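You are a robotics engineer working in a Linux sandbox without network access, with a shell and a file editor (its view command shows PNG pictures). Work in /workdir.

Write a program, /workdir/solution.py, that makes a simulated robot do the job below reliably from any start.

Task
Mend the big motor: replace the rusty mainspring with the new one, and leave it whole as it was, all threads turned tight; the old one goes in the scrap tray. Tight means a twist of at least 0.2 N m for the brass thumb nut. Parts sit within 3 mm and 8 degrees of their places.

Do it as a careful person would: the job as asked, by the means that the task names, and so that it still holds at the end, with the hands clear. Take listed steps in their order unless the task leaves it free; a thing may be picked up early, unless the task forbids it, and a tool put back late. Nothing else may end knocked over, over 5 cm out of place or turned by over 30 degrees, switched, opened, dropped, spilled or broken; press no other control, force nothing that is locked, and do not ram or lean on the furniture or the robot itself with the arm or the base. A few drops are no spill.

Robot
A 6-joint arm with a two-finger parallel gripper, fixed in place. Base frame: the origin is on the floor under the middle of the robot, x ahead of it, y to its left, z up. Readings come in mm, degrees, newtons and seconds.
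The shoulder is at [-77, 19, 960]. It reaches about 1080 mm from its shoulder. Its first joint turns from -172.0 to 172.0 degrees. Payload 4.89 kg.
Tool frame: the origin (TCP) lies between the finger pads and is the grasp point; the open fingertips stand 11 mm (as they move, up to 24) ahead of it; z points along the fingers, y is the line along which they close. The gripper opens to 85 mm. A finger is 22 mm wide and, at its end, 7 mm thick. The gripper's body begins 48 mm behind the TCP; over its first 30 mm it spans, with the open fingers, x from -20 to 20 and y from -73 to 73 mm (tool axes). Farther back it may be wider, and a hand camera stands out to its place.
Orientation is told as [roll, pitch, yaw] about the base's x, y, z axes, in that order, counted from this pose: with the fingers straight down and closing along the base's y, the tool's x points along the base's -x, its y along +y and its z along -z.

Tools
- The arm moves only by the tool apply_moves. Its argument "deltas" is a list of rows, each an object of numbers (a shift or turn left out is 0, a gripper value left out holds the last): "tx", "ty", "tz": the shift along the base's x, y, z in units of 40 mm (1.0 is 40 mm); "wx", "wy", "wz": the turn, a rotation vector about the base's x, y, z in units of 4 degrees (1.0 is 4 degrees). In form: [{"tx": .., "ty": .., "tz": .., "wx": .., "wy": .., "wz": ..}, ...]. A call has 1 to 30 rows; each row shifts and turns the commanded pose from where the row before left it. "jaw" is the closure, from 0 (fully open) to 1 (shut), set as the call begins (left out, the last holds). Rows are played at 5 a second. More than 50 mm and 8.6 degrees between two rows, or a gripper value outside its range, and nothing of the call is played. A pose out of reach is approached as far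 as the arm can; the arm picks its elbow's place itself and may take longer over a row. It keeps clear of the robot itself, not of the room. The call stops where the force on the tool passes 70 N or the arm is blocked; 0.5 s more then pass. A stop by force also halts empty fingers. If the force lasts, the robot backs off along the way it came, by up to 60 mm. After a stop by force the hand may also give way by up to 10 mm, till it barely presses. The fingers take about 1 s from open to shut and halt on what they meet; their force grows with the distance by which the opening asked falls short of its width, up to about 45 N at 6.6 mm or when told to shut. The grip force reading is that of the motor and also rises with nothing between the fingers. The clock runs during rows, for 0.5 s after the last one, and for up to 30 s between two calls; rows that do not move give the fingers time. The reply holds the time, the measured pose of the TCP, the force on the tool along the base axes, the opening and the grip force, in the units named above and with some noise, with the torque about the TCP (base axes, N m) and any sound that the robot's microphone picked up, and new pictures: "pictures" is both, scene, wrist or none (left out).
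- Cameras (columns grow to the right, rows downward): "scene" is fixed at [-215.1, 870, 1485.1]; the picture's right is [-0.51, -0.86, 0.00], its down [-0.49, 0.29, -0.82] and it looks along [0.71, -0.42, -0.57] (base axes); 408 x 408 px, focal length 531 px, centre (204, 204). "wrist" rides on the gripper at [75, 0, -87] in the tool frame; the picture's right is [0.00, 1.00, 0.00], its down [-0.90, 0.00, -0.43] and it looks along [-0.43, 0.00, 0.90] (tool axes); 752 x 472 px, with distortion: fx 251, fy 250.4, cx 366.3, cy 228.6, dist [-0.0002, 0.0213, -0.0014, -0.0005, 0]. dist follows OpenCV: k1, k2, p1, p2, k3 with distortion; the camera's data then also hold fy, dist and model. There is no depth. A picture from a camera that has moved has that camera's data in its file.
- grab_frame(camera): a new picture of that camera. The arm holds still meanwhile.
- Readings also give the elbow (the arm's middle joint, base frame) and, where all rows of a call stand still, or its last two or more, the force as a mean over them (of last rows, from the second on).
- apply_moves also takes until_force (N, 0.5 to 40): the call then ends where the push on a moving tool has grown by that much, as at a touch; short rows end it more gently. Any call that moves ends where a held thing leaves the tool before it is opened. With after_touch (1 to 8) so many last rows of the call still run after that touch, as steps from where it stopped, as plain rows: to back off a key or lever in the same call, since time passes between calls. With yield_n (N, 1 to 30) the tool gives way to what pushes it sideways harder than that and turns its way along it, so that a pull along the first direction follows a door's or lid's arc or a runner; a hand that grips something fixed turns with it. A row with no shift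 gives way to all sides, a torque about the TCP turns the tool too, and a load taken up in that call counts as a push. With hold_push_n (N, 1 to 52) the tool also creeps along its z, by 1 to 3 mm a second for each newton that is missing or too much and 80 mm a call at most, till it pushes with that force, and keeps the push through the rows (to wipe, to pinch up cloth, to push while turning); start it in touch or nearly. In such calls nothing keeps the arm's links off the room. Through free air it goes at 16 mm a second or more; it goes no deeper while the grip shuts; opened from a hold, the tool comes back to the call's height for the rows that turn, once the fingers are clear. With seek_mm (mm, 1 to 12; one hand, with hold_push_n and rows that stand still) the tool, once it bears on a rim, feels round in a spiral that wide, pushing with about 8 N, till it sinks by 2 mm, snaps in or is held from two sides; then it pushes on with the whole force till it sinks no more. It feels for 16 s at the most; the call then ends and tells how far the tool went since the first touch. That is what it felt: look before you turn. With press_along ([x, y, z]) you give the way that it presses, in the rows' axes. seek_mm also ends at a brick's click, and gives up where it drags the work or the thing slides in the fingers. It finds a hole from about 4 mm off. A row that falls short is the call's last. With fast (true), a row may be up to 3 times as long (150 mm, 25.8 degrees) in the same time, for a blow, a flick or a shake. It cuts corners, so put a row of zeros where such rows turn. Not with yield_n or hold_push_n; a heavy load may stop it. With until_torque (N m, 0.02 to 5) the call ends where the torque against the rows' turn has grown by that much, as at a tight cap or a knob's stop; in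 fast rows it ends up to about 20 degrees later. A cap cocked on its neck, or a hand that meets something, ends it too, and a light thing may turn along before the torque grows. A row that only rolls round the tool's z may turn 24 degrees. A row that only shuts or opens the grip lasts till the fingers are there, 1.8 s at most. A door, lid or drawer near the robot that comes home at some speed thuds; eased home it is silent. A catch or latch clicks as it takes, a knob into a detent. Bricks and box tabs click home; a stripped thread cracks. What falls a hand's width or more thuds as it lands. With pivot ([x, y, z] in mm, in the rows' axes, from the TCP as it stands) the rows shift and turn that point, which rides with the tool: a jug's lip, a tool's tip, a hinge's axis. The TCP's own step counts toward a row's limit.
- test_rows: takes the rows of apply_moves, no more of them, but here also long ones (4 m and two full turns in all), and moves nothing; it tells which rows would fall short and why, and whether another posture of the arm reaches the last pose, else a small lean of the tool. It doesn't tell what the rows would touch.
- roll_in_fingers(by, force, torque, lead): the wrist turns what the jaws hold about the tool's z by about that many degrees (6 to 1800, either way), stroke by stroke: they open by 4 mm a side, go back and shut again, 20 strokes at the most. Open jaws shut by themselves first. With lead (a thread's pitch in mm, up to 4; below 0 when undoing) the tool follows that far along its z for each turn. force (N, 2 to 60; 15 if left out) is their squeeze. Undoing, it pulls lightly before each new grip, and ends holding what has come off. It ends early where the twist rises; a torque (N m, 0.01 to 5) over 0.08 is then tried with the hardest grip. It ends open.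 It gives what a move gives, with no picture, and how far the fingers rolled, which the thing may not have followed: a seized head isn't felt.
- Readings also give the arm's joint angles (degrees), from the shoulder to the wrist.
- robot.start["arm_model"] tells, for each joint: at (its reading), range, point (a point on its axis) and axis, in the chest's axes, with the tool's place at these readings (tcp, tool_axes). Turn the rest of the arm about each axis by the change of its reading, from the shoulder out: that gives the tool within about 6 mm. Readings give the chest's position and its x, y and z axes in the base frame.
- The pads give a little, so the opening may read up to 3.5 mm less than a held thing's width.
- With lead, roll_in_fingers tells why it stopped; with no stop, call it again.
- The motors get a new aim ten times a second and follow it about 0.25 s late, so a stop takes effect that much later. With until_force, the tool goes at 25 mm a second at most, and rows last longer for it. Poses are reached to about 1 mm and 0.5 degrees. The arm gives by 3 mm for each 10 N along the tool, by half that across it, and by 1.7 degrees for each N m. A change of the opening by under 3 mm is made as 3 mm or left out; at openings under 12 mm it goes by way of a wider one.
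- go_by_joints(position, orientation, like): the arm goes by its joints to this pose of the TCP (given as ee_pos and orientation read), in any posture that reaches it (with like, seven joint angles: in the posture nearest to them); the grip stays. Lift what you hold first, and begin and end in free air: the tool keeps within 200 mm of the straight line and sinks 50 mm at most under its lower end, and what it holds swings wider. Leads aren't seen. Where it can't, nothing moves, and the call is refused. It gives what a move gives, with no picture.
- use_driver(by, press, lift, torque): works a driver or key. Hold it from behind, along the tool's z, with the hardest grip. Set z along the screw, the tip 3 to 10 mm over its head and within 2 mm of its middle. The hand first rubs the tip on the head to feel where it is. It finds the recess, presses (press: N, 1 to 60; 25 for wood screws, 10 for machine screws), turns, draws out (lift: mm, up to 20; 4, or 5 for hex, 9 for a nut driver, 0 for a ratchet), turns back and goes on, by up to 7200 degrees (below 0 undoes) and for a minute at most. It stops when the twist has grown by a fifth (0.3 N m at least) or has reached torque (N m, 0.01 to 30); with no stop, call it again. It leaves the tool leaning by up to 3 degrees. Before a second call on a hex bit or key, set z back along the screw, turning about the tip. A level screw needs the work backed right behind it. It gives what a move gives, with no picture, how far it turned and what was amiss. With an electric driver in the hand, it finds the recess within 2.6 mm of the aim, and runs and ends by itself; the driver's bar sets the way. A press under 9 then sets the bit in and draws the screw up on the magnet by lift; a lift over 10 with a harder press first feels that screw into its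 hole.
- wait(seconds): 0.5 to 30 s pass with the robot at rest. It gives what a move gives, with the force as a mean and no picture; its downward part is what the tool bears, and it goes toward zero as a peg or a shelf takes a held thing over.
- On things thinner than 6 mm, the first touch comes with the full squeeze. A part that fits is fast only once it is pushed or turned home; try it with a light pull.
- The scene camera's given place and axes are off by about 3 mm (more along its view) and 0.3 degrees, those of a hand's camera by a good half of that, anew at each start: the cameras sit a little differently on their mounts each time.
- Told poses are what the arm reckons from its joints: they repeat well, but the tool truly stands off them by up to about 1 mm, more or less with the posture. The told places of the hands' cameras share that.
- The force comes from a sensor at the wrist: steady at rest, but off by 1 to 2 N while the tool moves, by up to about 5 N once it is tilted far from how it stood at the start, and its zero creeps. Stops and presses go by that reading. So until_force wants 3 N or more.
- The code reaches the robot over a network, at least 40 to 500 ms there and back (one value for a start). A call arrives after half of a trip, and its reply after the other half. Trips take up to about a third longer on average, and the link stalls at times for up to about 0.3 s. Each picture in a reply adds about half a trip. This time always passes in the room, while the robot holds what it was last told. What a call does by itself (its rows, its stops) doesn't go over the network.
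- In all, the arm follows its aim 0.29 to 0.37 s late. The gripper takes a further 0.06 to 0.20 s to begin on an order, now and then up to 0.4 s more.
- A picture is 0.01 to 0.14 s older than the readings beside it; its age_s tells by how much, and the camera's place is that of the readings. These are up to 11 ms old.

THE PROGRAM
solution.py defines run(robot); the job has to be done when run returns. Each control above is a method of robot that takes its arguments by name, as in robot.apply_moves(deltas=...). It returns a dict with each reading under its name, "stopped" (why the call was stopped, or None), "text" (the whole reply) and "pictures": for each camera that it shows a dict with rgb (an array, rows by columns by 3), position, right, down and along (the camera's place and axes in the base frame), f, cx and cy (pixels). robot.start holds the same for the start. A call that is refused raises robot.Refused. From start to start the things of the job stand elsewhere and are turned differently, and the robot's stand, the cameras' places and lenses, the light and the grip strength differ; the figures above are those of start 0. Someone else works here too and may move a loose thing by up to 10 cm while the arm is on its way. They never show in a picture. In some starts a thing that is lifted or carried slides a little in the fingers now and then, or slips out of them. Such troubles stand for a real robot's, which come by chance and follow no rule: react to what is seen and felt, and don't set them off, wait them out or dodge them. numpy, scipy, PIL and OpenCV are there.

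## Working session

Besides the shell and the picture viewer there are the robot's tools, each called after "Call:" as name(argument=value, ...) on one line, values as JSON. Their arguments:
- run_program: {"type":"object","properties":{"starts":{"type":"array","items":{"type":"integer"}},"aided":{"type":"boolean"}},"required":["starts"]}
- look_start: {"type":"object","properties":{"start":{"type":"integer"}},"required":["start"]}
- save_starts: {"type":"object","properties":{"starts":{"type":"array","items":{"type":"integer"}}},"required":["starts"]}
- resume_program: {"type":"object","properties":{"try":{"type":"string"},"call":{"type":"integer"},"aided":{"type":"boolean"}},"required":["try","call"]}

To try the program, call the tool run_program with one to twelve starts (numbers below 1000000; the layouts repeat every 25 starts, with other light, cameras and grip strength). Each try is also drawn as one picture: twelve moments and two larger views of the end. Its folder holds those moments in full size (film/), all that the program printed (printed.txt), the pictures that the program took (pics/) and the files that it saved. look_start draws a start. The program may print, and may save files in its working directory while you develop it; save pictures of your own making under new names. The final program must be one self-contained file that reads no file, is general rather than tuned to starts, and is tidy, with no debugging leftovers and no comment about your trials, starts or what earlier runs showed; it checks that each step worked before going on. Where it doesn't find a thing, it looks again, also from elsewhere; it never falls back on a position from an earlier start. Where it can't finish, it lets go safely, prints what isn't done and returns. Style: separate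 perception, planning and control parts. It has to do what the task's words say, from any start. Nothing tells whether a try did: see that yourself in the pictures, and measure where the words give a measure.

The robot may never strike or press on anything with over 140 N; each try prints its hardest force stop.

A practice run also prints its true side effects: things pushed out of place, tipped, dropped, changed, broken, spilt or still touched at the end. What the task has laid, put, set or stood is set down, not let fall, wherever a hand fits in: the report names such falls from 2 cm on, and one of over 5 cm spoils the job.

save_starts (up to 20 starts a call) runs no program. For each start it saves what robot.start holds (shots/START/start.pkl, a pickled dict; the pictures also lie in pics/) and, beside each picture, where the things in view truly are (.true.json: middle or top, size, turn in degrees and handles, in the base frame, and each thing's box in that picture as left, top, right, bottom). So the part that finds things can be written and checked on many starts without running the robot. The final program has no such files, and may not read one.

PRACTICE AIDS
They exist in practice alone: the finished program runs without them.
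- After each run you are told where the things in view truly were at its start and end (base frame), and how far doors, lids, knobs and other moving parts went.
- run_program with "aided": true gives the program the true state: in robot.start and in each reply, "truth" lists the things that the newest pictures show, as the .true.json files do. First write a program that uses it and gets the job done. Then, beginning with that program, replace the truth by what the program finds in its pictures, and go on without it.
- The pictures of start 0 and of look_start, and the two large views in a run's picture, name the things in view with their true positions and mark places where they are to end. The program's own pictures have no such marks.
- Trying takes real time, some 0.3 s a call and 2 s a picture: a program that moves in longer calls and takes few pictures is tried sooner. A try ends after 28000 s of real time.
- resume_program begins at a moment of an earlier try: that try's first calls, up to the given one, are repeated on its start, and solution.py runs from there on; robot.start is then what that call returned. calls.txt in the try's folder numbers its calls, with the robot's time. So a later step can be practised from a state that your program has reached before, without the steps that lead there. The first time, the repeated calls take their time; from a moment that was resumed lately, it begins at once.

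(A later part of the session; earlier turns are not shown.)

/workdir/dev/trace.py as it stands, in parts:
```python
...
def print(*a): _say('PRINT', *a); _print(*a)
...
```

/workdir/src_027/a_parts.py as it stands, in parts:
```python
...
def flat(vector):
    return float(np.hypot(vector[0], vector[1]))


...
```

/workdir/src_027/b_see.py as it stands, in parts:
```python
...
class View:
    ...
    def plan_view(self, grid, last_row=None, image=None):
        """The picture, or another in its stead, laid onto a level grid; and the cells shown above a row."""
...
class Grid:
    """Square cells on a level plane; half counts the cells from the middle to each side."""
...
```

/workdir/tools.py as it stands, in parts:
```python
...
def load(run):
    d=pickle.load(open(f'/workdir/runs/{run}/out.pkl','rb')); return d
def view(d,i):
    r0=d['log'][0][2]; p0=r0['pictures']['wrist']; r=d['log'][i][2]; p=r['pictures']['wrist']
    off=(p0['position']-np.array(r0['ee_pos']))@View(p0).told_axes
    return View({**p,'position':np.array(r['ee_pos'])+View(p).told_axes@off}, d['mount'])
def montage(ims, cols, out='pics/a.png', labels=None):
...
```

Call:
run_program(starts=[2,6,9,12,16,22], aided=true)

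```text
start 2: the program ran to its end; ended at 4524 s after 1364 calls; force stops 0; side effects: none; picture: runs/028_start2/film.png
truly, at the start (base frame, mm): new mainspring middle [803.0, 557.0, 769.0], turned -45.0 degrees; brass train wheel middle [656.0, 610.0, 795.0], turned -45.0 degrees; green top plate middle [647.0, 619.0, 812.0], turned -45.0 degrees; brass thumb nut middle [602.0, 664.0, 824.0], turned -45.0 degrees; brass thumb nut middle [692.0, 574.0, 824.0], turned -45.0 degrees; black winding knob middle [630.0, 636.0, 832.0], turned -45.0 degrees; rusty mainspring middle [630.0, 636.0, 785.0], turned -45.0 degrees; scrap tray top [856.0, 403.0, 764.0], turned -45.0 degrees
truly, at the end (base frame, mm): new mainspring middle [630.0, 635.0, 785.0], turned 29.0 degrees; brass train wheel middle [656.0, 609.0, 795.0], turned 159.0 degrees; green top plate middle [647.0, 618.0, 812.0], turned -45.0 degrees; brass thumb nut middle [602.0, 663.0, 824.0], turned -146.0 degrees; brass thumb nut middle [692.0, 574.0, 824.0], turned -144.0 degrees; black winding knob middle [630.0, 635.0, 832.0], turned -150.0 degrees; rusty mainspring middle [854.0, 402.0, 773.0], turned -135.0 degrees; scrap tray top [856.0, 403.0, 764.0], turned -45.0 degrees; big clockwork motor middle [647.0, 618.0, 798.0], turned -45.0 degrees; zero button middle [881.0, 676.0, 783.0], slid to -0.0 (shut 0.0, open 3.0); tachometer spindle middle [827.0, 759.0, 770.0], turned to -0.0 degrees (shut 0.0, open 360.0); hand tachometer middle [870.0, 692.0, 772.0], turned 123.0 degrees; broken mainspring middle [891.0, 568.0, 764.0], turned -45.0 degrees; scrap tray middle [856.0, 403.0, 772.0], turned -45.0 degrees; cork work board middle [675.0, 909.0, 764.0], turned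 -44.0 degrees; black lead plug middle [895.0, 838.0, 767.0], turned -45.0 degrees
truly, parts that move: zero button slides from 0 (shut) to 3 (open) mm: -0 at the start, -0 to -0 on the way, -0 at the end; tachometer spindle turns from 0 (shut) to 360 (open) degrees: -0 at the start, -0 to -0 on the way, -0 at the end; tachometer pointer turns from 0 (shut) to 270 (open) degrees: 0 at the start, 0 to 0 on the way, 0 at the end; kitchen scale tare button slides from 0 (shut) to 2 (open) mm: -0 at the start, -0 to -0 on the way, -0 at the end; smooth black clockwork motor winding square turns from 0 (shut) to -360 (open) degrees: 0 at the start, 0 to 0 on the way, 0 at the end; smooth black clockwork motor drive shaft turns from 0 (shut) to 360 (open) degrees: 0 at the start, 0 to 0 on the way, 0 at the end; electric motor reversing lever turns from 0 (shut) to 28 (open) degrees: 0 at the start, 0 to 0 on the way, 0 at the end; smooth black motor brake lever turns from 0 (shut) to -22 (open) degrees: 0 at the start, 0 to 0 on the way, 0 at the end
the first thumb nut slipped out of the fingers; trying again
the second thumb nut slipped out of the fingers; trying again
the train wheel slipped out of the fingers; trying again
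the train wheel slipped out of the fingers; trying again
the ratchet wheel slipped out of the fingers; trying again
the fingers met something on the way to the ratchet wheel; trying again
the fingers met something on the way to the ratchet wheel; trying again
the fingers did not close on the ratchet wheel; trying again
the fingers met something on the way to the ratchet wheel; trying again
the fingers met something on the way to the ratchet wheel; trying again
the second thumb nut slipped out of the fingers; trying again
the first thumb nut slipped out of the fingers; trying again
the winding knob slipped out of the fingers; trying again
The motor is mended.

start 6: the program ran to its end; ended at 926 s after 246 calls; force stops 0; side effects: none; picture: runs/028_start6/film.png
truly, at the start (base frame, mm): new mainspring middle [619.0, 432.0, 769.0], turned -56.0 degrees; brass train wheel middle [620.0, 575.0, 795.0], turned -45.0 degrees; green top plate middle [612.0, 583.0, 812.0], turned -45.0 degrees; brass thumb nut middle [567.0, 628.0, 824.0], turned -45.0 degrees; brass thumb nut middle [657.0, 538.0, 824.0], turned -45.0 degrees; black winding knob middle [595.0, 600.0, 832.0], turned -45.0 degrees; rusty mainspring middle [595.0, 600.0, 785.0], turned -45.0 degrees; scrap tray top [765.0, 383.0, 764.0], turned -129.0 degrees
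truly, at the end (base frame, mm): new mainspring middle [619.0, 432.0, 769.0], turned -56.0 degrees; ratchet wheel middle [595.0, 600.0, 804.0], turned -45.0 degrees; brass train wheel middle [620.0, 575.0, 795.0], turned -45.0 degrees; green top plate middle [612.0, 583.0, 812.0], turned -45.0 degrees; brass thumb nut middle [568.0, 672.0, 773.0], turned 75.0 degrees; brass thumb nut middle [657.0, 538.0, 824.0], turned -45.0 degrees; black winding knob middle [473.0, 653.0, 769.0], turned -37.0 degrees; rusty mainspring middle [595.0, 600.0, 785.0], turned -45.0 degrees; scrap tray top [765.0, 383.0, 764.0], turned -129.0 degrees; big clockwork motor middle [612.0, 583.0, 798.0], turned -45.0 degrees; zero button middle [845.0, 640.0, 783.0], slid to -0.0 (shut 0.0, open 3.0); tachometer spindle middle [791.0, 723.0, 770.0], turned to -0.0 degrees (shut 0.0, open 360.0); hand tachometer middle [834.0, 657.0, 772.0], turned 123.0 degrees; scrap tray middle [765.0, 383.0, 772.0], turned -129.0 degrees; broken mainspring middle [855.0, 533.0, 764.0], turned -45.0 degrees; cork work board middle [640.0, 873.0, 764.0], turned -44.0 degrees
truly, parts that move: tachometer spindle turns from 0 (shut) to 360 (open) degrees: -0 at the start, -0 to -0 on the way, -0 at the end; zero button slides from 0 (shut) to 3 (open) mm: -0 at the start, -0 to -0 on the way, -0 at the end; tachometer pointer turns from 0 (shut) to 270 (open) degrees: 0 at the start, 0 to 0 on the way, 0 at the end; smooth black clockwork motor winding square turns from 0 (shut) to -360 (open) degrees: 0 at the start, 0 to 0 on the way, 0 at the end; smooth black clockwork motor drive shaft turns from 0 (shut) to 360 (open) degrees: 0 at the start, 0 to 0 on the way, 0 at the end; kitchen scale tare button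 slides from 0 (shut) to 2 (open) mm: -0 at the start, -0 to -0 on the way, -0 at the end
the winding knob slipped out of the fingers; trying again
the first thumb nut slipped out of the fingers; trying again
the fingers met something on the way to the first thumb nut; trying again
the fingers met something on the way to the first thumb nut; trying again
the fingers met something on the way to the first thumb nut; trying again
the fingers met something on the way to the first thumb nut; trying again
the fingers met something on the way to the first thumb nut; trying again
the fingers met something on the way to the first thumb nut; trying again
Stopped: the fingers met something on the way to the first thumb nut. Not done: take off the first thumb nut; take off the second thumb nut; take off the top plate; take off the ratchet wheel; take off the train wheel; put the rusty mainspring in the scrap tray; put on the new mainspring; put on the train wheel; put on the ratchet wheel; put on the top plate; put on the second thumb nut; put on the first thumb nut; put on the winding knob.

start 9: the program ran to its end; ended at 1870 s after 591 calls; force stops 0; side effects: none; picture: runs/028_start9/film.png
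truly, at the start (base frame, mm): new mainspring middle [436.0, 607.0, 769.0], turned 110.0 degrees; brass train wheel middle [514.0, 681.0, 795.0], turned -45.0 degrees; green top plate middle [506.0, 689.0, 812.0], turned -45.0 degrees; brass thumb nut middle [461.0, 734.0, 824.0], turned -45.0 degrees; brass thumb nut middle [550.0, 645.0, 824.0], turned -45.0 degrees; black winding knob middle [489.0, 706.0, 832.0], turned -45.0 degrees; rusty mainspring middle [489.0, 706.0, 785.0], turned -45.0 degrees; scrap tray top [642.0, 544.0, 764.0], turned 99.0 degrees
truly, at the end (base frame, mm): new mainspring middle [472.0, 676.0, 784.0], turned 112.0 degrees; ratchet wheel middle [655.0, 654.0, 770.0], turned -45.0 degrees; brass train wheel middle [520.0, 534.0, 779.0], turned -44.0 degrees; green top plate middle [323.0, 803.0, 766.0], turned -45.0 degrees; brass thumb nut middle [372.0, 683.0, 766.0], turned -169.0 degrees; brass thumb nut middle [554.0, 471.0, 766.0], turned -30.0 degrees; black winding knob middle [414.0, 810.0, 769.0], turned -45.0 degrees; rusty mainspring middle [642.0, 543.0, 773.0], turned 157.0 degrees; scrap tray top [642.0, 544.0, 764.0], turned 99.0 degrees; big clockwork motor middle [506.0, 689.0, 798.0], turned -45.0 degrees; scrap tray middle [642.0, 544.0, 772.0], turned 99.0 degrees; tachometer spindle middle [685.0, 830.0, 770.0], turned to -0.0 degrees (shut 0.0, open 360.0); hand tachometer middle [728.0, 763.0, 772.0], turned 123.0 degrees; broken mainspring middle [749.0, 639.0, 764.0], turned -45.0 degrees; cork work board middle [534.0, 979.0, 764.0], turned -44.0 degrees; black lead plug middle [753.0, 909.0, 767.0], turned -45.0 degrees
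truly, parts that move: tachometer spindle turns from 0 (shut) to 360 (open) degrees: -0 at the start, -0 to -0 on the way, -0 at the end; tachometer pointer turns from 0 (shut) to 270 (open) degrees: 0 at the start, 0 to 0 on the way, 0 at the end; zero button slides from 0 (shut) to 3 (open) mm: -0 at the start, -0 to -0 on the way, -0 at the end; kitchen scale tare button slides from 0 (shut) to 2 (open) mm: -0 at the start, -0 to -0 on the way, -0 at the end; smooth black clockwork motor winding square turns from 0 (shut) to -360 (open) degrees: 0 at the start, 0 to 0 on the way, 0 at the end; smooth black clockwork motor drive shaft turns from 0 (shut) to 360 (open) degrees: 0 at the start, 0 to 0 on the way, 0 at the end
the first thumb nut slipped out of the fingers; trying again
the fingers met something on the way to the first thumb nut; trying again
the fingers met something on the way to the first thumb nut; trying again
the second thumb nut slipped out of the fingers; trying again
the rusty mainspring slipped out of the fingers; trying again
the new mainspring slipped out of the fingers; trying again
the fingers met something on the way to the new mainspring; trying again
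the fingers met something on the way to the new mainspring; trying again
the fingers met something on the way to the new mainspring; trying again
the fingers met something on the way to the new mainspring; trying again
the fingers met something on the way to the new mainspring; trying again
the fingers met something on the way to the new mainspring; trying again
Stopped: the fingers met something on the way to the new mainspring. Not done: put on the new mainspring; put on the train wheel; put on the ratchet wheel; put on the top plate; put on the second thumb nut; put on the first thumb nut; put on the winding knob.

start 12: the program ran to its end; ended at 769 s after 240 calls; force stops 0; side effects: none; picture: runs/028_start12/film.png
truly, at the start (base frame, mm): new mainspring middle [677.0, 623.0, 769.0], turned 41.0 degrees; brass train wheel middle [550.0, 716.0, 795.0], turned -45.0 degrees; green top plate middle [541.0, 725.0, 812.0], turned -45.0 degrees; brass thumb nut middle [496.0, 770.0, 824.0], turned -45.0 degrees; brass thumb nut middle [586.0, 680.0, 824.0], turned -45.0 degrees; black winding knob middle [524.0, 742.0, 832.0], turned -45.0 degrees; rusty mainspring middle [524.0, 742.0, 785.0], turned -45.0 degrees; scrap tray top [750.0, 509.0, 764.0], turned -45.0 degrees
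truly, at the end (base frame, mm): new mainspring middle [677.0, 623.0, 769.0], turned 41.0 degrees; ratchet wheel middle [524.0, 742.0, 804.0], turned -45.0 degrees; brass train wheel middle [550.0, 716.0, 795.0], turned -45.0 degrees; green top plate middle [541.0, 725.0, 812.0], turned -45.0 degrees; brass thumb nut middle [447.0, 805.0, 766.0], turned -32.0 degrees; brass thumb nut middle [586.0, 680.0, 824.0], turned -45.0 degrees; black winding knob middle [411.0, 778.0, 769.0], turned -53.0 degrees; rusty mainspring middle [524.0, 742.0, 785.0], turned -45.0 degrees; scrap tray top [750.0, 509.0, 764.0], turned -45.0 degrees; big clockwork motor middle [541.0, 725.0, 798.0], turned -45.0 degrees; tachometer spindle middle [721.0, 865.0, 770.0], turned to -0.0 degrees (shut 0.0, open 360.0); hand tachometer middle [764.0, 798.0, 772.0], turned 123.0 degrees; broken mainspring middle [785.0, 674.0, 764.0], turned -45.0 degrees; scrap tray middle [750.0, 509.0, 772.0], turned -45.0 degrees; cork work board middle [569.0, 1015.0, 764.0], turned -44.0 degrees; black lead plug middle [789.0, 944.0, 767.0], turned -45.0 degrees
truly, parts that move: zero button slides from 0 (shut) to 3 (open) mm: -0 at the start, -0 to -0 on the way, -0 at the end; tachometer spindle turns from 0 (shut) to 360 (open) degrees: -0 at the start, -0 to -0 on the way, -0 at the end; tachometer pointer turns from 0 (shut) to 270 (open) degrees: 0 at the start, 0 to 0 on the way, 0 at the end; kitchen scale tare button slides from 0 (shut) to 2 (open) mm: -0 at the start, -0 to -0 on the way, -0 at the end; smooth black clockwork motor winding square turns from 0 (shut) to -360 (open) degrees: 0 at the start, 0 to 0 on the way, 0 at the end
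the first thumb nut slipped out of the fingers; trying again
the fingers did not close on the first thumb nut; trying again
the fingers did not close on the first thumb nut; trying again
the fingers did not close on the first thumb nut; trying again
the fingers did not close on the first thumb nut; trying again
the fingers did not close on the first thumb nut; trying again
the fingers did not close on the first thumb nut; trying again
Stopped: the fingers did not close on the first thumb nut. Not done: take off the first thumb nut; take off the second thumb nut; take off the top plate; take off the ratchet wheel; take off the train wheel; put the rusty mainspring in the scrap tray; put on the new mainspring; put on the train wheel; put on the ratchet wheel; put on the top plate; put on the second thumb nut; put on the first thumb nut; put on the winding knob.

start 16: the program ran to its end; ended at 2564 s after 761 calls; force stops 0; side effects: k4 wheel on the floor; picture: runs/028_start16/film.png
truly, at the start (base frame, mm): new mainspring middle [833.0, 511.0, 769.0], turned 71.0 degrees; brass train wheel middle [656.0, 610.0, 795.0], turned -45.0 degrees; green top plate middle [647.0, 619.0, 812.0], turned -45.0 degrees; brass thumb nut middle [602.0, 664.0, 824.0], turned -45.0 degrees; brass thumb nut middle [692.0, 574.0, 824.0], turned -45.0 degrees; black winding knob middle [630.0, 636.0, 832.0], turned -45.0 degrees; rusty mainspring middle [630.0, 636.0, 785.0], turned -45.0 degrees; scrap tray top [749.0, 407.0, 764.0], turned 52.0 degrees
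truly, at the end (base frame, mm): new mainspring middle [630.0, 636.0, 785.0], turned 118.0 degrees; ratchet wheel middle [563.0, 574.0, 770.0], turned -10.0 degrees; green top plate middle [462.0, 788.0, 766.0], turned -45.0 degrees; brass thumb nut middle [509.0, 675.0, 766.0], turned 86.0 degrees; brass thumb nut middle [760.0, 520.0, 766.0], turned 52.0 degrees; black winding knob middle [558.0, 702.0, 769.0], turned -45.0 degrees; rusty mainspring middle [749.0, 407.0, 773.0], turned 52.0 degrees; scrap tray top [749.0, 407.0, 764.0], turned 52.0 degrees; big clockwork motor middle [647.0, 619.0, 798.0], turned -45.0 degrees; scrap tray middle [749.0, 407.0, 772.0], turned 52.0 degrees; zero button middle [881.0, 676.0, 783.0], slid to -0.0 (shut 0.0, open 3.0); tachometer spindle middle [827.0, 759.0, 770.0], turned to -0.0 degrees (shut 0.0, open 360.0); hand tachometer middle [870.0, 692.0, 772.0], turned 123.0 degrees; broken mainspring middle [891.0, 568.0, 764.0], turned -45.0 degrees; cork work board middle [675.0, 909.0, 764.0], turned -44.0 degrees; black lead plug middle [895.0, 838.0, 767.0], turned -45.0 degrees
truly, parts that move: tachometer spindle turns from 0 (shut) to 360 (open) degrees: -0 at the start, -0 to -0 on the way, -0 at the end; zero button slides from 0 (shut) to 3 (open) mm: -0 at the start, -0 to -0 on the way, -0 at the end; tachometer pointer turns from 0 (shut) to 270 (open) degrees: 0 at the start, 0 to 0 on the way, 0 at the end; kitchen scale tare button slides from 0 (shut) to 2 (open) mm: -0 at the start, -0 to -0 on the way, -0 at the end; smooth black clockwork motor winding square turns from 0 (shut) to -360 (open) degrees: 0 at the start, 0 to 0 on the way, 0 at the end; electric motor reversing lever turns from 0 (shut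) to 28 (open) degrees: 0 at the start, 0 to 0 on the way, 0 at the end; smooth black clockwork motor drive shaft turns from 0 (shut) to 360 (open) degrees: 0 at the start, 0 to 0 on the way, 0 at the end; smooth black motor brake lever turns from 0 (shut) to -22 (open) degrees: 0 at the start, 0 to 0 on the way, 0 at the end
the winding knob slipped out of the fingers; trying again
the first thumb nut slipped out of the fingers; trying again
the ratchet wheel slipped out of the fingers; trying again
the train wheel slipped out of the fingers; trying again
the rusty mainspring slipped out of the fingers; trying again
the new mainspring slipped out of the fingers; trying again
the new mainspring slipped out of the fingers; trying again
the train wheel slipped out of the fingers; trying again
the train wheel is caught; trying again
the train wheel is caught; trying again
the fingers did not close on the train wheel; trying again
the fingers did not close on the train wheel; trying again
the fingers did not close on the train wheel; trying again
the fingers did not close on the train wheel; trying again
Stopped: the fingers did not close on the train wheel. Not done: put on the train wheel; put on the ratchet wheel; put on the top plate; put on the second thumb nut; put on the first thumb nut; put on the winding knob.

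start 22: the program ran to its end; ended at 3563 s after 999 calls; force stops 0; side effects: none; picture: runs/028_start22/film.png
truly, at the start (base frame, mm): new mainspring middle [532.0, 752.0, 769.0], turned 95.0 degrees; ratchet wheel middle [594.0, 601.0, 804.0], turned -45.0 degrees; brass train wheel middle [620.0, 575.0, 795.0], turned -45.0 degrees; green top plate middle [611.0, 584.0, 812.0], turned -45.0 degrees; brass thumb nut middle [566.0, 628.0, 824.0], turned -45.0 degrees; brass thumb nut middle [656.0, 539.0, 824.0], turned -45.0 degrees; black winding knob middle [594.0, 601.0, 832.0], turned -45.0 degrees; rusty mainspring middle [594.0, 601.0, 785.0], turned -45.0 degrees; scrap tray top [820.0, 368.0, 764.0], turned -45.0 degrees
truly, at the end (base frame, mm): new mainspring middle [594.0, 601.0, 785.0], turned 28.0 degrees; ratchet wheel middle [514.0, 591.0, 770.0], turned 84.0 degrees; brass train wheel middle [619.0, 575.0, 795.0], turned -23.0 degrees; green top plate middle [413.0, 754.0, 766.0], turned -45.0 degrees; brass thumb nut middle [508.0, 679.0, 766.0], turned 107.0 degrees; brass thumb nut middle [675.0, 480.0, 766.0], turned 74.0 degrees; black winding knob middle [484.0, 654.0, 769.0], turned -45.0 degrees; rusty mainspring middle [820.0, 368.0, 773.0], turned 84.0 degrees; scrap tray top [820.0, 368.0, 764.0], turned -45.0 degrees; big clockwork motor middle [611.0, 584.0, 798.0], turned -45.0 degrees; zero button middle [845.0, 641.0, 783.0], slid to -0.0 (shut 0.0, open 3.0); tachometer spindle middle [791.0, 724.0, 770.0], turned to -0.0 degrees (shut 0.0, open 360.0); hand tachometer middle [834.0, 657.0, 772.0], turned 123.0 degrees; broken mainspring middle [855.0, 533.0, 764.0], turned -45.0 degrees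; scrap tray middle [820.0, 368.0, 772.0], turned -45.0 degrees; cork work board middle [640.0, 874.0, 764.0], turned -44.0 degrees
truly, parts that move: zero button slides from 0 (shut) to 3 (open) mm: -0 at the start, -0 to -0 on the way, -0 at the end; tachometer spindle turns from 0 (shut) to 360 (open) degrees: -0 at the start, -0 to -0 on the way, -0 at the end; tachometer pointer turns from 0 (shut) to 270 (open) degrees: 0 at the start, 0 to 0 on the way, 0 at the end; smooth black clockwork motor winding square turns from 0 (shut) to -360 (open) degrees: 0 at the start, 0 to 0 on the way, 0 at the end; smooth black clockwork motor drive shaft turns from 0 (shut) to 360 (open) degrees: 0 at the start, 0 to 0 on the way, 0 at the end; kitchen scale tare button slides from 0 (shut) to 2 (open) mm: -0 at the start, -0 to -0 on the way, -0 at the end; electric motor reversing lever turns from 0 (shut) to 28 (open) degrees: 0 at the start, 0 to 0 on the way, 0 at the end; smooth black motor brake lever turns from 0 (shut) to -22 (open) degrees: 0 at the start, 0 to 0 on the way, 0 at the end
the first thumb nut slipped out of the fingers; trying again
the second thumb nut slipped out of the fingers; trying again
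the ratchet wheel slipped out of the fingers; trying again
the train wheel slipped out of the fingers; trying again
the rusty mainspring slipped out of the fingers; trying again
the new mainspring slipped out of the fingers; trying again
the train wheel slipped out of the fingers; trying again
the train wheel is caught; trying again
the ratchet wheel slipped out of the fingers; trying again
the fingers met something on the way to the ratchet wheel; trying again
the fingers met something on the way to the ratchet wheel; trying again
the fingers met something on the way to the ratchet wheel; trying again
the fingers met something on the way to the ratchet wheel; trying again
the fingers met something on the way to the ratchet wheel; trying again
the fingers met something on the way to the ratchet wheel; trying again
Stopped: the fingers met something on the way to the ratchet wheel. Not done: put on the ratchet wheel; put on the top plate; put on the second thumb nut; put on the first thumb nut; put on the winding knob.
```

```bash
cd /workdir; for s in 6 9 12 22; do echo == $s; tac runs/028_start$s/trace.txt | awk '{print} /CHAOS/{exit}' | tac | grep -E "CHAOS|PRINT|  lie |stray grasp|feel.*True|sight (first|new|ratch)" | cut -c1-165 | head -14; done
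cat > /tmp/m.py <<'EOF'
from tools import *
ims=[];lab=[]
for s,g in ((6,(568,672,773)),(9,(472,676,784)),(12,(447,805,766)),(22,(514,591,770))):
    d=load(f'028_start{s}')
    idx=[k for k in range(len(d['log'])) if 'wrist' in d['log'][k][2].get('pictures',{})]
    best=sorted(idx[-12:],key=lambda i:flat(view(d,i).origin-np.array(g)))
    for i in (best[0],best[3],best[5]):
        v=view(d,i); grid=Grid(np.array(g,float),170,0.4)
        im,sh=v.plan_view(grid)
        ims.append(im); lab.append(f'{s} {i}')
montage(ims,3,labels=lab)
EOF
python3 - < /tmp/m.py
```

```text
== 6
 110   494s CHAOS drop first thumb nut f 0.48 lean -15 [509.7, 700.0, 881.4]
 111   496s PRINT the first thumb nut slipped out of the fingers; trying again
 128   531s    lie first thumb nut <568.1 671.6 773.5 tilt 142 to -43> fits 0.34/142 0.26/1 0.26/177 0.22/39 TRUE d=[-0.1, 0.4, -0.5] tilt 136 yaw 75.0
 128   531s    stray grasp [574.7 666.0 787.8 y140.0 l25] width 24.87 hold lean -60.0 [-11.9, -0.1, 22.5]
 133   559s     feel ([-0.2, -0.5, -95.2] 8.00 5.00) True [573.9, 667.5, 826.5]  w 38.8
 133   559s PRINT the fingers met something on the way to the first thumb nut; trying again
 148   592s    lie first thumb nut <567.9 671.7 773.2 tilt 142 to -43> fits 0.36/142 0.31/42 0.27/176 0.25/24 TRUE d=[0.1, 0.3, -0.2] tilt 136 yaw 75.0
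 148   592s    stray grasp [574.6 666.0 787.5 y140.0 l25] width 24.84 hold lean -60.0 [-11.9, -0.1, 22.5]
 150   618s     feel ([0.2, 0.0, -95.4] 8.00 5.00) True [568.7, 670.8, 796.4]  w 39.6
 150   618s PRINT the fingers met something on the way to the first thumb nut; trying again
 165   651s    lie first thumb nut <567.9 671.8 773.4 tilt 143 to -41> fits 0.37/143 0.35/161 0.29/44 0.29/19 TRUE d=[0.1, 0.2, -0.4] tilt 136 yaw 75.0
 165   651s    stray grasp [574.6 666.2 788.0 y140.0 l25] width 24.69 hold lean -60.0 [-12.0, -0.0, 22.8]
 167   673s     feel ([0.5, -0.4, -94.7] 8.00 5.00) True [569.2, 671.5, 796.5]  w 40.0
 167   673s PRINT the fingers met something on the way to the first thumb nut; trying again
== 9
 518  1699s CHAOS drop new mainspring f 0.59 lean 0 [489.2, 709.2, 873.0]
 519  1701s PRINT the new mainspring slipped out of the fingers; trying again
 526  1715s     feel ([-0.0, -0.0, -10.0] 4.00 1.00) True [488.9, 706.9, 817.9]  w 9.6
 529  1723s     feel ([0.3, -0.2, -82.0] 8.00 5.00) True [489.2, 706.8, 808.2]  w 71.0
 529  1723s PRINT the fingers met something on the way to the new mainspring; trying again
 536  1738s     feel ([-0.0, -0.0, -10.0] 4.00 1.00) True [489.4, 706.6, 817.9]  w 9.2
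 539  1746s     feel ([0.1, 0.3, -81.4] 8.00 5.00) True [489.0, 706.4, 808.1]  w 70.3
 539  1746s PRINT the fingers met something on the way to the new mainspring; trying again
 546  1762s     feel ([-0.0, -0.0, -10.0] 4.00 1.00) True [489.1, 706.3, 817.9]  w 9.9
 549  1770s     feel ([-0.5, 0.2, -80.9] 8.00 5.00) True [489.6, 706.3, 808.0]  w 70.3
 549  1770s PRINT the fingers met something on the way to the new mainspring; trying again
 556  1786s     feel ([-0.0, -0.0, -10.0] 4.00 1.00) True [489.4, 706.7, 817.9]  w 9.2
 559  1794s     feel ([-0.1, -0.1, -82.0] 8.00 5.00) True [489.1, 706.6, 808.1]  w 71.0
 559  1794s PRINT the fingers met something on the way to the new mainspring; trying again
== 12
  69   321s CHAOS drop first thumb nut f 0.81 lean -15 [344.0, 838.7, 882.3]
  70   323s PRINT the first thumb nut slipped out of the fingers; trying again
  87   353s    lie first thumb nut <412.6 777.3 776.4 tilt 19 to 178> fits 0.29/19 0.27/10 0.27/35 0.26/34 TRUE d=[28.4, 22.7, -10.4] tilt 0 yaw -31.0
  87   353s    stray grasp [412.0 777.4 794.5 y-180.0 l0] width 24.71 hold lean 20.0 [3.5, 0.0, 25.9]
  96   388s PRINT the fingers did not close on the first thumb nut; trying again
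 111   417s    lie first thumb nut <411.7 778.4 776.0 tilt 30 to -75> fits 0.28/30 0.28/27 0.27/13 0.26/152 TRUE d=[29.3, 21.6, -10.0] tilt 0 yaw -31.0
 111   417s    stray grasp [411.9 777.4 793.9 y-70.0 l0] width 24.95 hold lean 25.0 [4.8, 0.1, 26.0]
 121   454s PRINT the fingers did not close on the first thumb nut; trying again
 138   484s    lie first thumb nut <413.8 777.2 775.9 tilt 18 to 158> fits 0.30/18 0.30/18 0.28/8 0.28/26 TRUE d=[28.2, 24.8, -9.9] tilt 0 yaw -31.0
 138   484s    stray grasp [413.2 777.4 794.0 y-20.0 l0] width 24.71 hold lean -20.0 [-3.5, -0.0, 25.9]
 146   515s PRINT the fingers did not close on the first thumb nut; trying again
 161   546s    lie first thumb nut <414.0 777.6 776.3 tilt 19 to 170> fits 0.30/19 0.28/35 0.28/3 0.28/161 TRUE d=[28.0, 24.4, -10.3] tilt 0 yaw -31.0
 161   546s    stray grasp [413.3 777.7 794.3 y-10.0 l0] width 24.61 hold lean -20.0 [-3.5, -0.0, 25.9]
 170   581s PRINT the fingers did not close on the first thumb nut; trying again
== 22
 815  2953s CHAOS drop ratchet wheel f 0.44 lean 0 [593.2, 599.8, 879.7]
 816  2955s PRINT the ratchet wheel slipped out of the fingers; trying again
 842  3019s    lie ratchet wheel <613.0 565.4 790.8 tilt 26 to 150> fits 0.23/26 0.20/35 0.20/163 0.20/42 TRUE d=[-99.0, 25.6, -20.8] tilt 110 yaw 84.0
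 842  3019s    stray grasp [608.1 568.2 803.3 y-30.0 l25] width 25.81 hold lean 0.0 [0.2, -0.0, 23.9]
 846  3048s     feel ([0.0, -0.3, -80.7] 8.00 5.00) True [607.9, 568.4, 823.6]  w 40.0
 846  3048s PRINT the fingers met something on the way to the ratchet wheel; trying again
 867  3104s    lie ratchet wheel <611.8 569.8 790.2 tilt 21 to -136> fits 0.23/21 0.22/162 0.22/35 0.20/63 TRUE d=[-97.8, 21.2, -20.2] tilt 110 yaw 84.0
 867  3104s    stray grasp [620.6 565.5 803.5 y140.0 l25] width 26.23 hold lean 25.0 [2.8, 2.4, 28.5]
 871  3131s     feel ([0.2, 0.7, -80.0] 8.00 5.00) True [606.4, 572.3, 826.7]  w 40.7
 871  3131s PRINT the fingers met something on the way to the ratchet wheel; trying again
 892  3185s    lie ratchet wheel <612.4 567.0 790.0 tilt 20 to 176> fits 0.23/20 0.20/36 0.20/50 0.19/165 TRUE d=[-98.4, 24.0, -20.0] tilt 110 yaw 84.0
 892  3185s    stray grasp [605.6 568.5 803.4 y-10.0 l25] width 25.99 hold lean 5.0 [0.3, -0.2, 25.3]
 896  3215s     feel ([0.0, 0.2, -79.9] 8.00 5.00) True [605.8, 565.6, 821.9]  w 40.7
 896  3215s PRINT the fingers met something on the way to the ratchet wheel; trying again
```

View /workdir/pics/a.png

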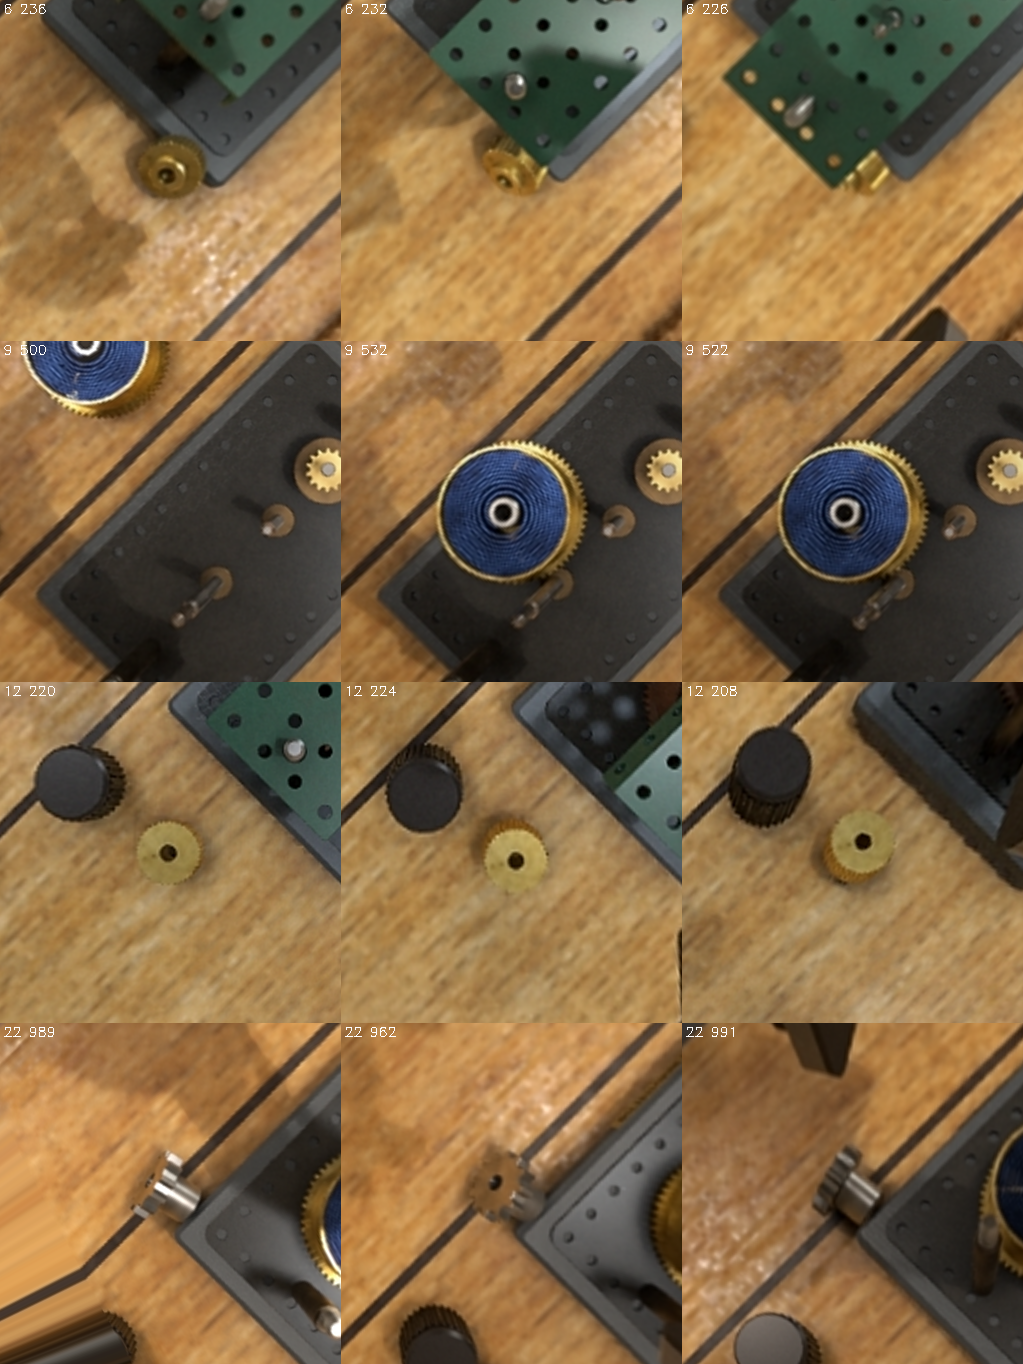

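```bash
cd /workdir; for s in 16; do echo == $s; tac runs/028_start$s/trace.txt | awk '{print} /CHAOS/{exit}' | tac | grep -E "CHAOS|PRINT|  lie |stray grasp|feel.*True|new things" | cut -c1-185 | head -24; done; echo == 2; grep -A60 "CHAOS drop ratchet" runs/028_start2/trace.txt | grep -E "CHAOS|PRINT|  lie |stray grasp|feel.*True|new things" | cut -c1-185 | head -30; echo == 22;  tac runs/028_start22/trace.txt | awk '{print} /CHAOS/{exit}' | tac | grep -E "new things|  lie " | head -6 | cut -c1-200; echo; grep -h "  lie " runs/028_*/trace.txt | sed 's/.* lie //' | awk '{print}' | python3 -c "
import sys,re
import numpy as np
for l in sys.stdin:
    m=re.search(r'^(.*?) (<|None).*fits ([\d.]+)/.*TRUE d=\[(.*?)\]',l)
    if m: print(m.group(1)[:14].ljust(14), m.group(3), 'ok' if np.linalg.norm(eval(m.group(4)))<6 else 'FALSE')
" | sort | uniq -c | awk '{k=$2" "$3" "$NF; a[k]=a[k]" "$(NF-1)} END{for(k in a) print k, a[k]}' | sort
```

```text
== 16
 465  1566s CHAOS drop train wheel f 0.86 lean 15 [672.4, 603.3, 904.6]
 466  1568s PRINT the train wheel slipped out of the fingers; trying again
 470  1575s    new things ()
 472  1580s    new things ([631.5, 590.8, 772.3] [946.0, 601.7, 772.3] [580.5, 672.0, 772.3])
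 484  1606s    lie train wheel None fits 0.11/65 0.11/1 0.10/131 0.10/61 
 497  1658s    lie train wheel None fits 0.12/169 0.12/10 0.12/56 0.11/57 
 499  1686s    new things ([666.6, 563.8, 772.3])
 511  1712s    lie train wheel <678.9 586.1 784.6 tilt 164 to -56> fits 0.20/164 0.16/12 0.16/133 0.15/35 
 511  1712s    stray grasp [683.3 580.9 795.2 y130.0 l25] width 41.90 hold lean -60.0 [-19.3, -0.1, 22.7]
 522  1762s     feel ([0.0, 0.0, 63.7] 12.00 3.00) True [683.0, 580.3, 799.8] foot (666.0 601.1 786.9 y-50.50) w 25.6
 523  1765s PRINT the train wheel is caught; trying again
 528  1775s    new things ()
 530  1780s    new things ([631.0, 590.9, 772.3] [944.1, 601.4, 772.3] [580.6, 672.5, 772.3])
 542  1806s    lie train wheel None fits 0.11/2 0.10/52 0.10/98 0.10/126 
 555  1863s    lie train wheel None fits 0.13/175 0.12/61 0.12/2 0.11/62 
 557  1896s    new things ([660.4, 568.1, 772.3])
 569  1922s    lie train wheel <679.8 587.5 783.7 tilt 17 to 154> fits 0.20/17 0.19/163 0.17/130 0.16/157 
 569  1922s    stray grasp [683.9 583.9 799.2 y140.0 l25] width 41.96 hold lean 25.0 [10.2, -0.2, 34.7]
 576  1971s     feel ([0.0, 0.0, 84.4] 12.00 3.00) True [683.5, 583.4, 799.6] foot (679.6 586.8 763.8 y-39.50) w 25.6
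 577  1973s PRINT the train wheel is caught; trying again
 582  1983s    new things ()
 584  1988s    new things ([645.3, 577.1, 772.3] [586.1, 638.2, 772.3] [580.5, 672.2, 772.3])
 596  2014s    lie train wheel None fits 0.16/153 0.16/135 0.13/30 0.11/177 
 609  2069s    lie train wheel None fits 0.15/66 0.13/153 0.12/160 0.12/141 
== 2
 574  1954s CHAOS drop ratchet wheel f 0.70 lean 15 [632.5, 632.4, 889.1]
 575  1956s PRINT the ratchet wheel slipped out of the fingers; trying again
 586  1981s    new things ()
 588  1987s    new things ([812.2, 390.6, 773.5] [609.3, 484.1, 773.5] [648.7, 575.6, 773.5] [588.2, 635.7, 773.5] [581.9, 671.8, 773.5])
 600  2016s    lie ratchet wheel <569.2 639.9 772.8 tilt 108 to 42> fits 0.20/108 0.17/108 0.17/114 0.14/31 TRUE d=[40.8, -155.9, -2.8] tilt 110 yaw 33.0
 600  2016s    stray grasp [564.3 635.5 790.9 y40.0 l0] width 25.97 hold lean 25.0 [-0.6, 0.2, 30.9]
 602  2039s     feel ([0.5, 0.4, -92.7] 8.00 5.00) True [564.0, 635.0, 796.9]  w 40.0
 602  2039s PRINT the fingers met something on the way to the ratchet wheel; trying again
 607  2052s    new things ()
 609  2058s    new things ([609.4, 484.2, 773.5] [648.9, 576.4, 773.5] [587.4, 638.6, 773.5] [1040.6, 874.7, 773.5] [1009.7, 917.7, 773.5])
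 621  2088s    lie ratchet wheel <568.6 639.4 772.2 tilt 107 to 46> fits 0.22/107 0.21/111 0.18/108 0.15/72 TRUE d=[41.4, -155.4, -2.2] tilt 110 yaw 33.0
 621  2088s    stray grasp [564.0 634.7 790.3 y50.0 l0] width 26.15 hold lean 25.0 [-0.6, -0.5, 30.9]
 624  2120s     feel ([0.8, 1.0, -93.0] 8.00 5.00) True [563.1, 637.1, 794.7]  w 42.0
 624  2120s PRINT the fingers met something on the way to the ratchet wheel; trying again
 629  2133s    new things ()
 631  2139s    new things ([859.4, 441.9, 773.5] [609.1, 484.2, 773.5] [648.6, 576.7, 773.5] [587.8, 638.9, 773.5] [582.1, 672.4, 773.5] [1047.8, 864.4, 773.5])
 643  2168s    lie ratchet wheel None fits 0.17/101 0.16/114 0.14/112 0.14/30 TRUE d=[41.4, -155.2, -1.9] tilt 110 yaw 33.0
 656  2216s    lie ratchet wheel None fits 0.16/67 0.15/112 0.14/66 0.13/67 TRUE d=[33.4, -185.8, -37.6] tilt 110 yaw 33.0
 669  2262s    lie ratchet wheel None fits 0.16/124 0.15/132 0.15/130 0.14/136 TRUE d=[-45.8, -106.6, -51.3] tilt 110 yaw 33.0
 671  2284s    new things ([609.7, 483.8, 773.5] [668.0, 563.8, 773.5])
 683  2314s    lie ratchet wheel <669.2 544.0 779.2 tilt 119 to 135> fits 0.19/119 0.16/72 0.15/74 0.15/116 TRUE d=[-59.2, -60.0, -9.2] tilt 110 yaw 33.0
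 683  2314s    stray grasp [671.3 539.8 798.4 y-90.0 l0] width 28.27 hold lean -60.0 [-8.9, -2.1, 26.8]
 691  2352s PRINT the fingers did not close on the ratchet wheel; trying again
 696  2363s    new things ([410.6, 858.1, 773.5])
 698  2369s    new things ([609.8, 484.6, 773.5] [632.5, 590.8, 773.5] [701.0, 553.7, 773.5] [581.5, 671.1, 773.5])
 710  2399s    lie ratchet wheel None fits 0.17/109 0.17/68 0.13/80 0.13/113 TRUE d=[-82.8, -76.7, -2.0] tilt 110 yaw 33.0
 723  2448s    lie ratchet wheel <650.5 603.8 791.1 tilt 28 to -162> fits 0.21/28 0.20/43 0.20/111 0.18/164 TRUE d=[-40.5, -119.8, -21.1] tilt 110 yaw 33.0
 723  2448s    stray grasp [658.6 597.9 803.2 y130.0 l25] width 27.08 hold lean 25.0 [2.6, 2.4, 28.6]
 727  2478s     feel ([-0.2, -0.1, -80.7] 8.00 5.00) True [650.3, 605.7, 822.7]  w 40.0
 727  2478s PRINT the fingers met something on the way to the ratchet wheel; trying again
== 22
 828  2983s    new things ()
 830  2989s    new things ([596.6, 556.3, 773.0] [912.2, 569.4, 773.0] [514.7, 589.3, 773.0] [545.8, 636.8, 773.0])
 842  3019s    lie ratchet wheel <613.0 565.4 790.8 tilt 26 to 150> fits 0.23/26 0.20/35 0.20/163 0.20/42 TRUE d=[-99.0, 25.6, -20.8] tilt 110 yaw 84.0
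 853  3067s    new things ([394.1, 774.2, 773.0])
 855  3073s    new things ([596.6, 556.1, 773.0] [663.2, 518.4, 773.0] [514.5, 589.7, 773.0] [545.7, 636.8, 773.0])
 867  3104s    lie ratchet wheel <611.8 569.8 790.2 tilt 21 to -136> fits 0.23/21 0.22/162 0.22/35 0.20/63 TRUE d=[-97.8, 21.2, -20.2] tilt 110 yaw 84.0

first thumb FALSE  0.28 0.29 0.30
first thumb ok  0.29 0.33 0.34 0.35 0.36 0.37 0.38 0.56 0.62 0.63 0.64 0.65 0.66
new mainspring ok  0.32 0.54 0.62 0.63 0.65
ratchet wheel FALSE  0.16 0.17 0.19 0.20 0.21 0.22 0.23
ratchet wheel ok  0.36 0.37 0.39 0.52 0.53
rusty mainspri ok  0.41 0.49 0.50 0.62 0.69 0.71 0.79
second thumb ok  0.32 0.34 0.59 0.61 0.62 0.65 0.66
train wheel FALSE  0.12 0.13 0.26
train wheel ok  0.30 0.36 0.37 0.41 0.43 0.45 0.55 0.56 0.58 0.59
winding knob ok  0.43 0.48 0.59 0.62 0.64 0.73
```

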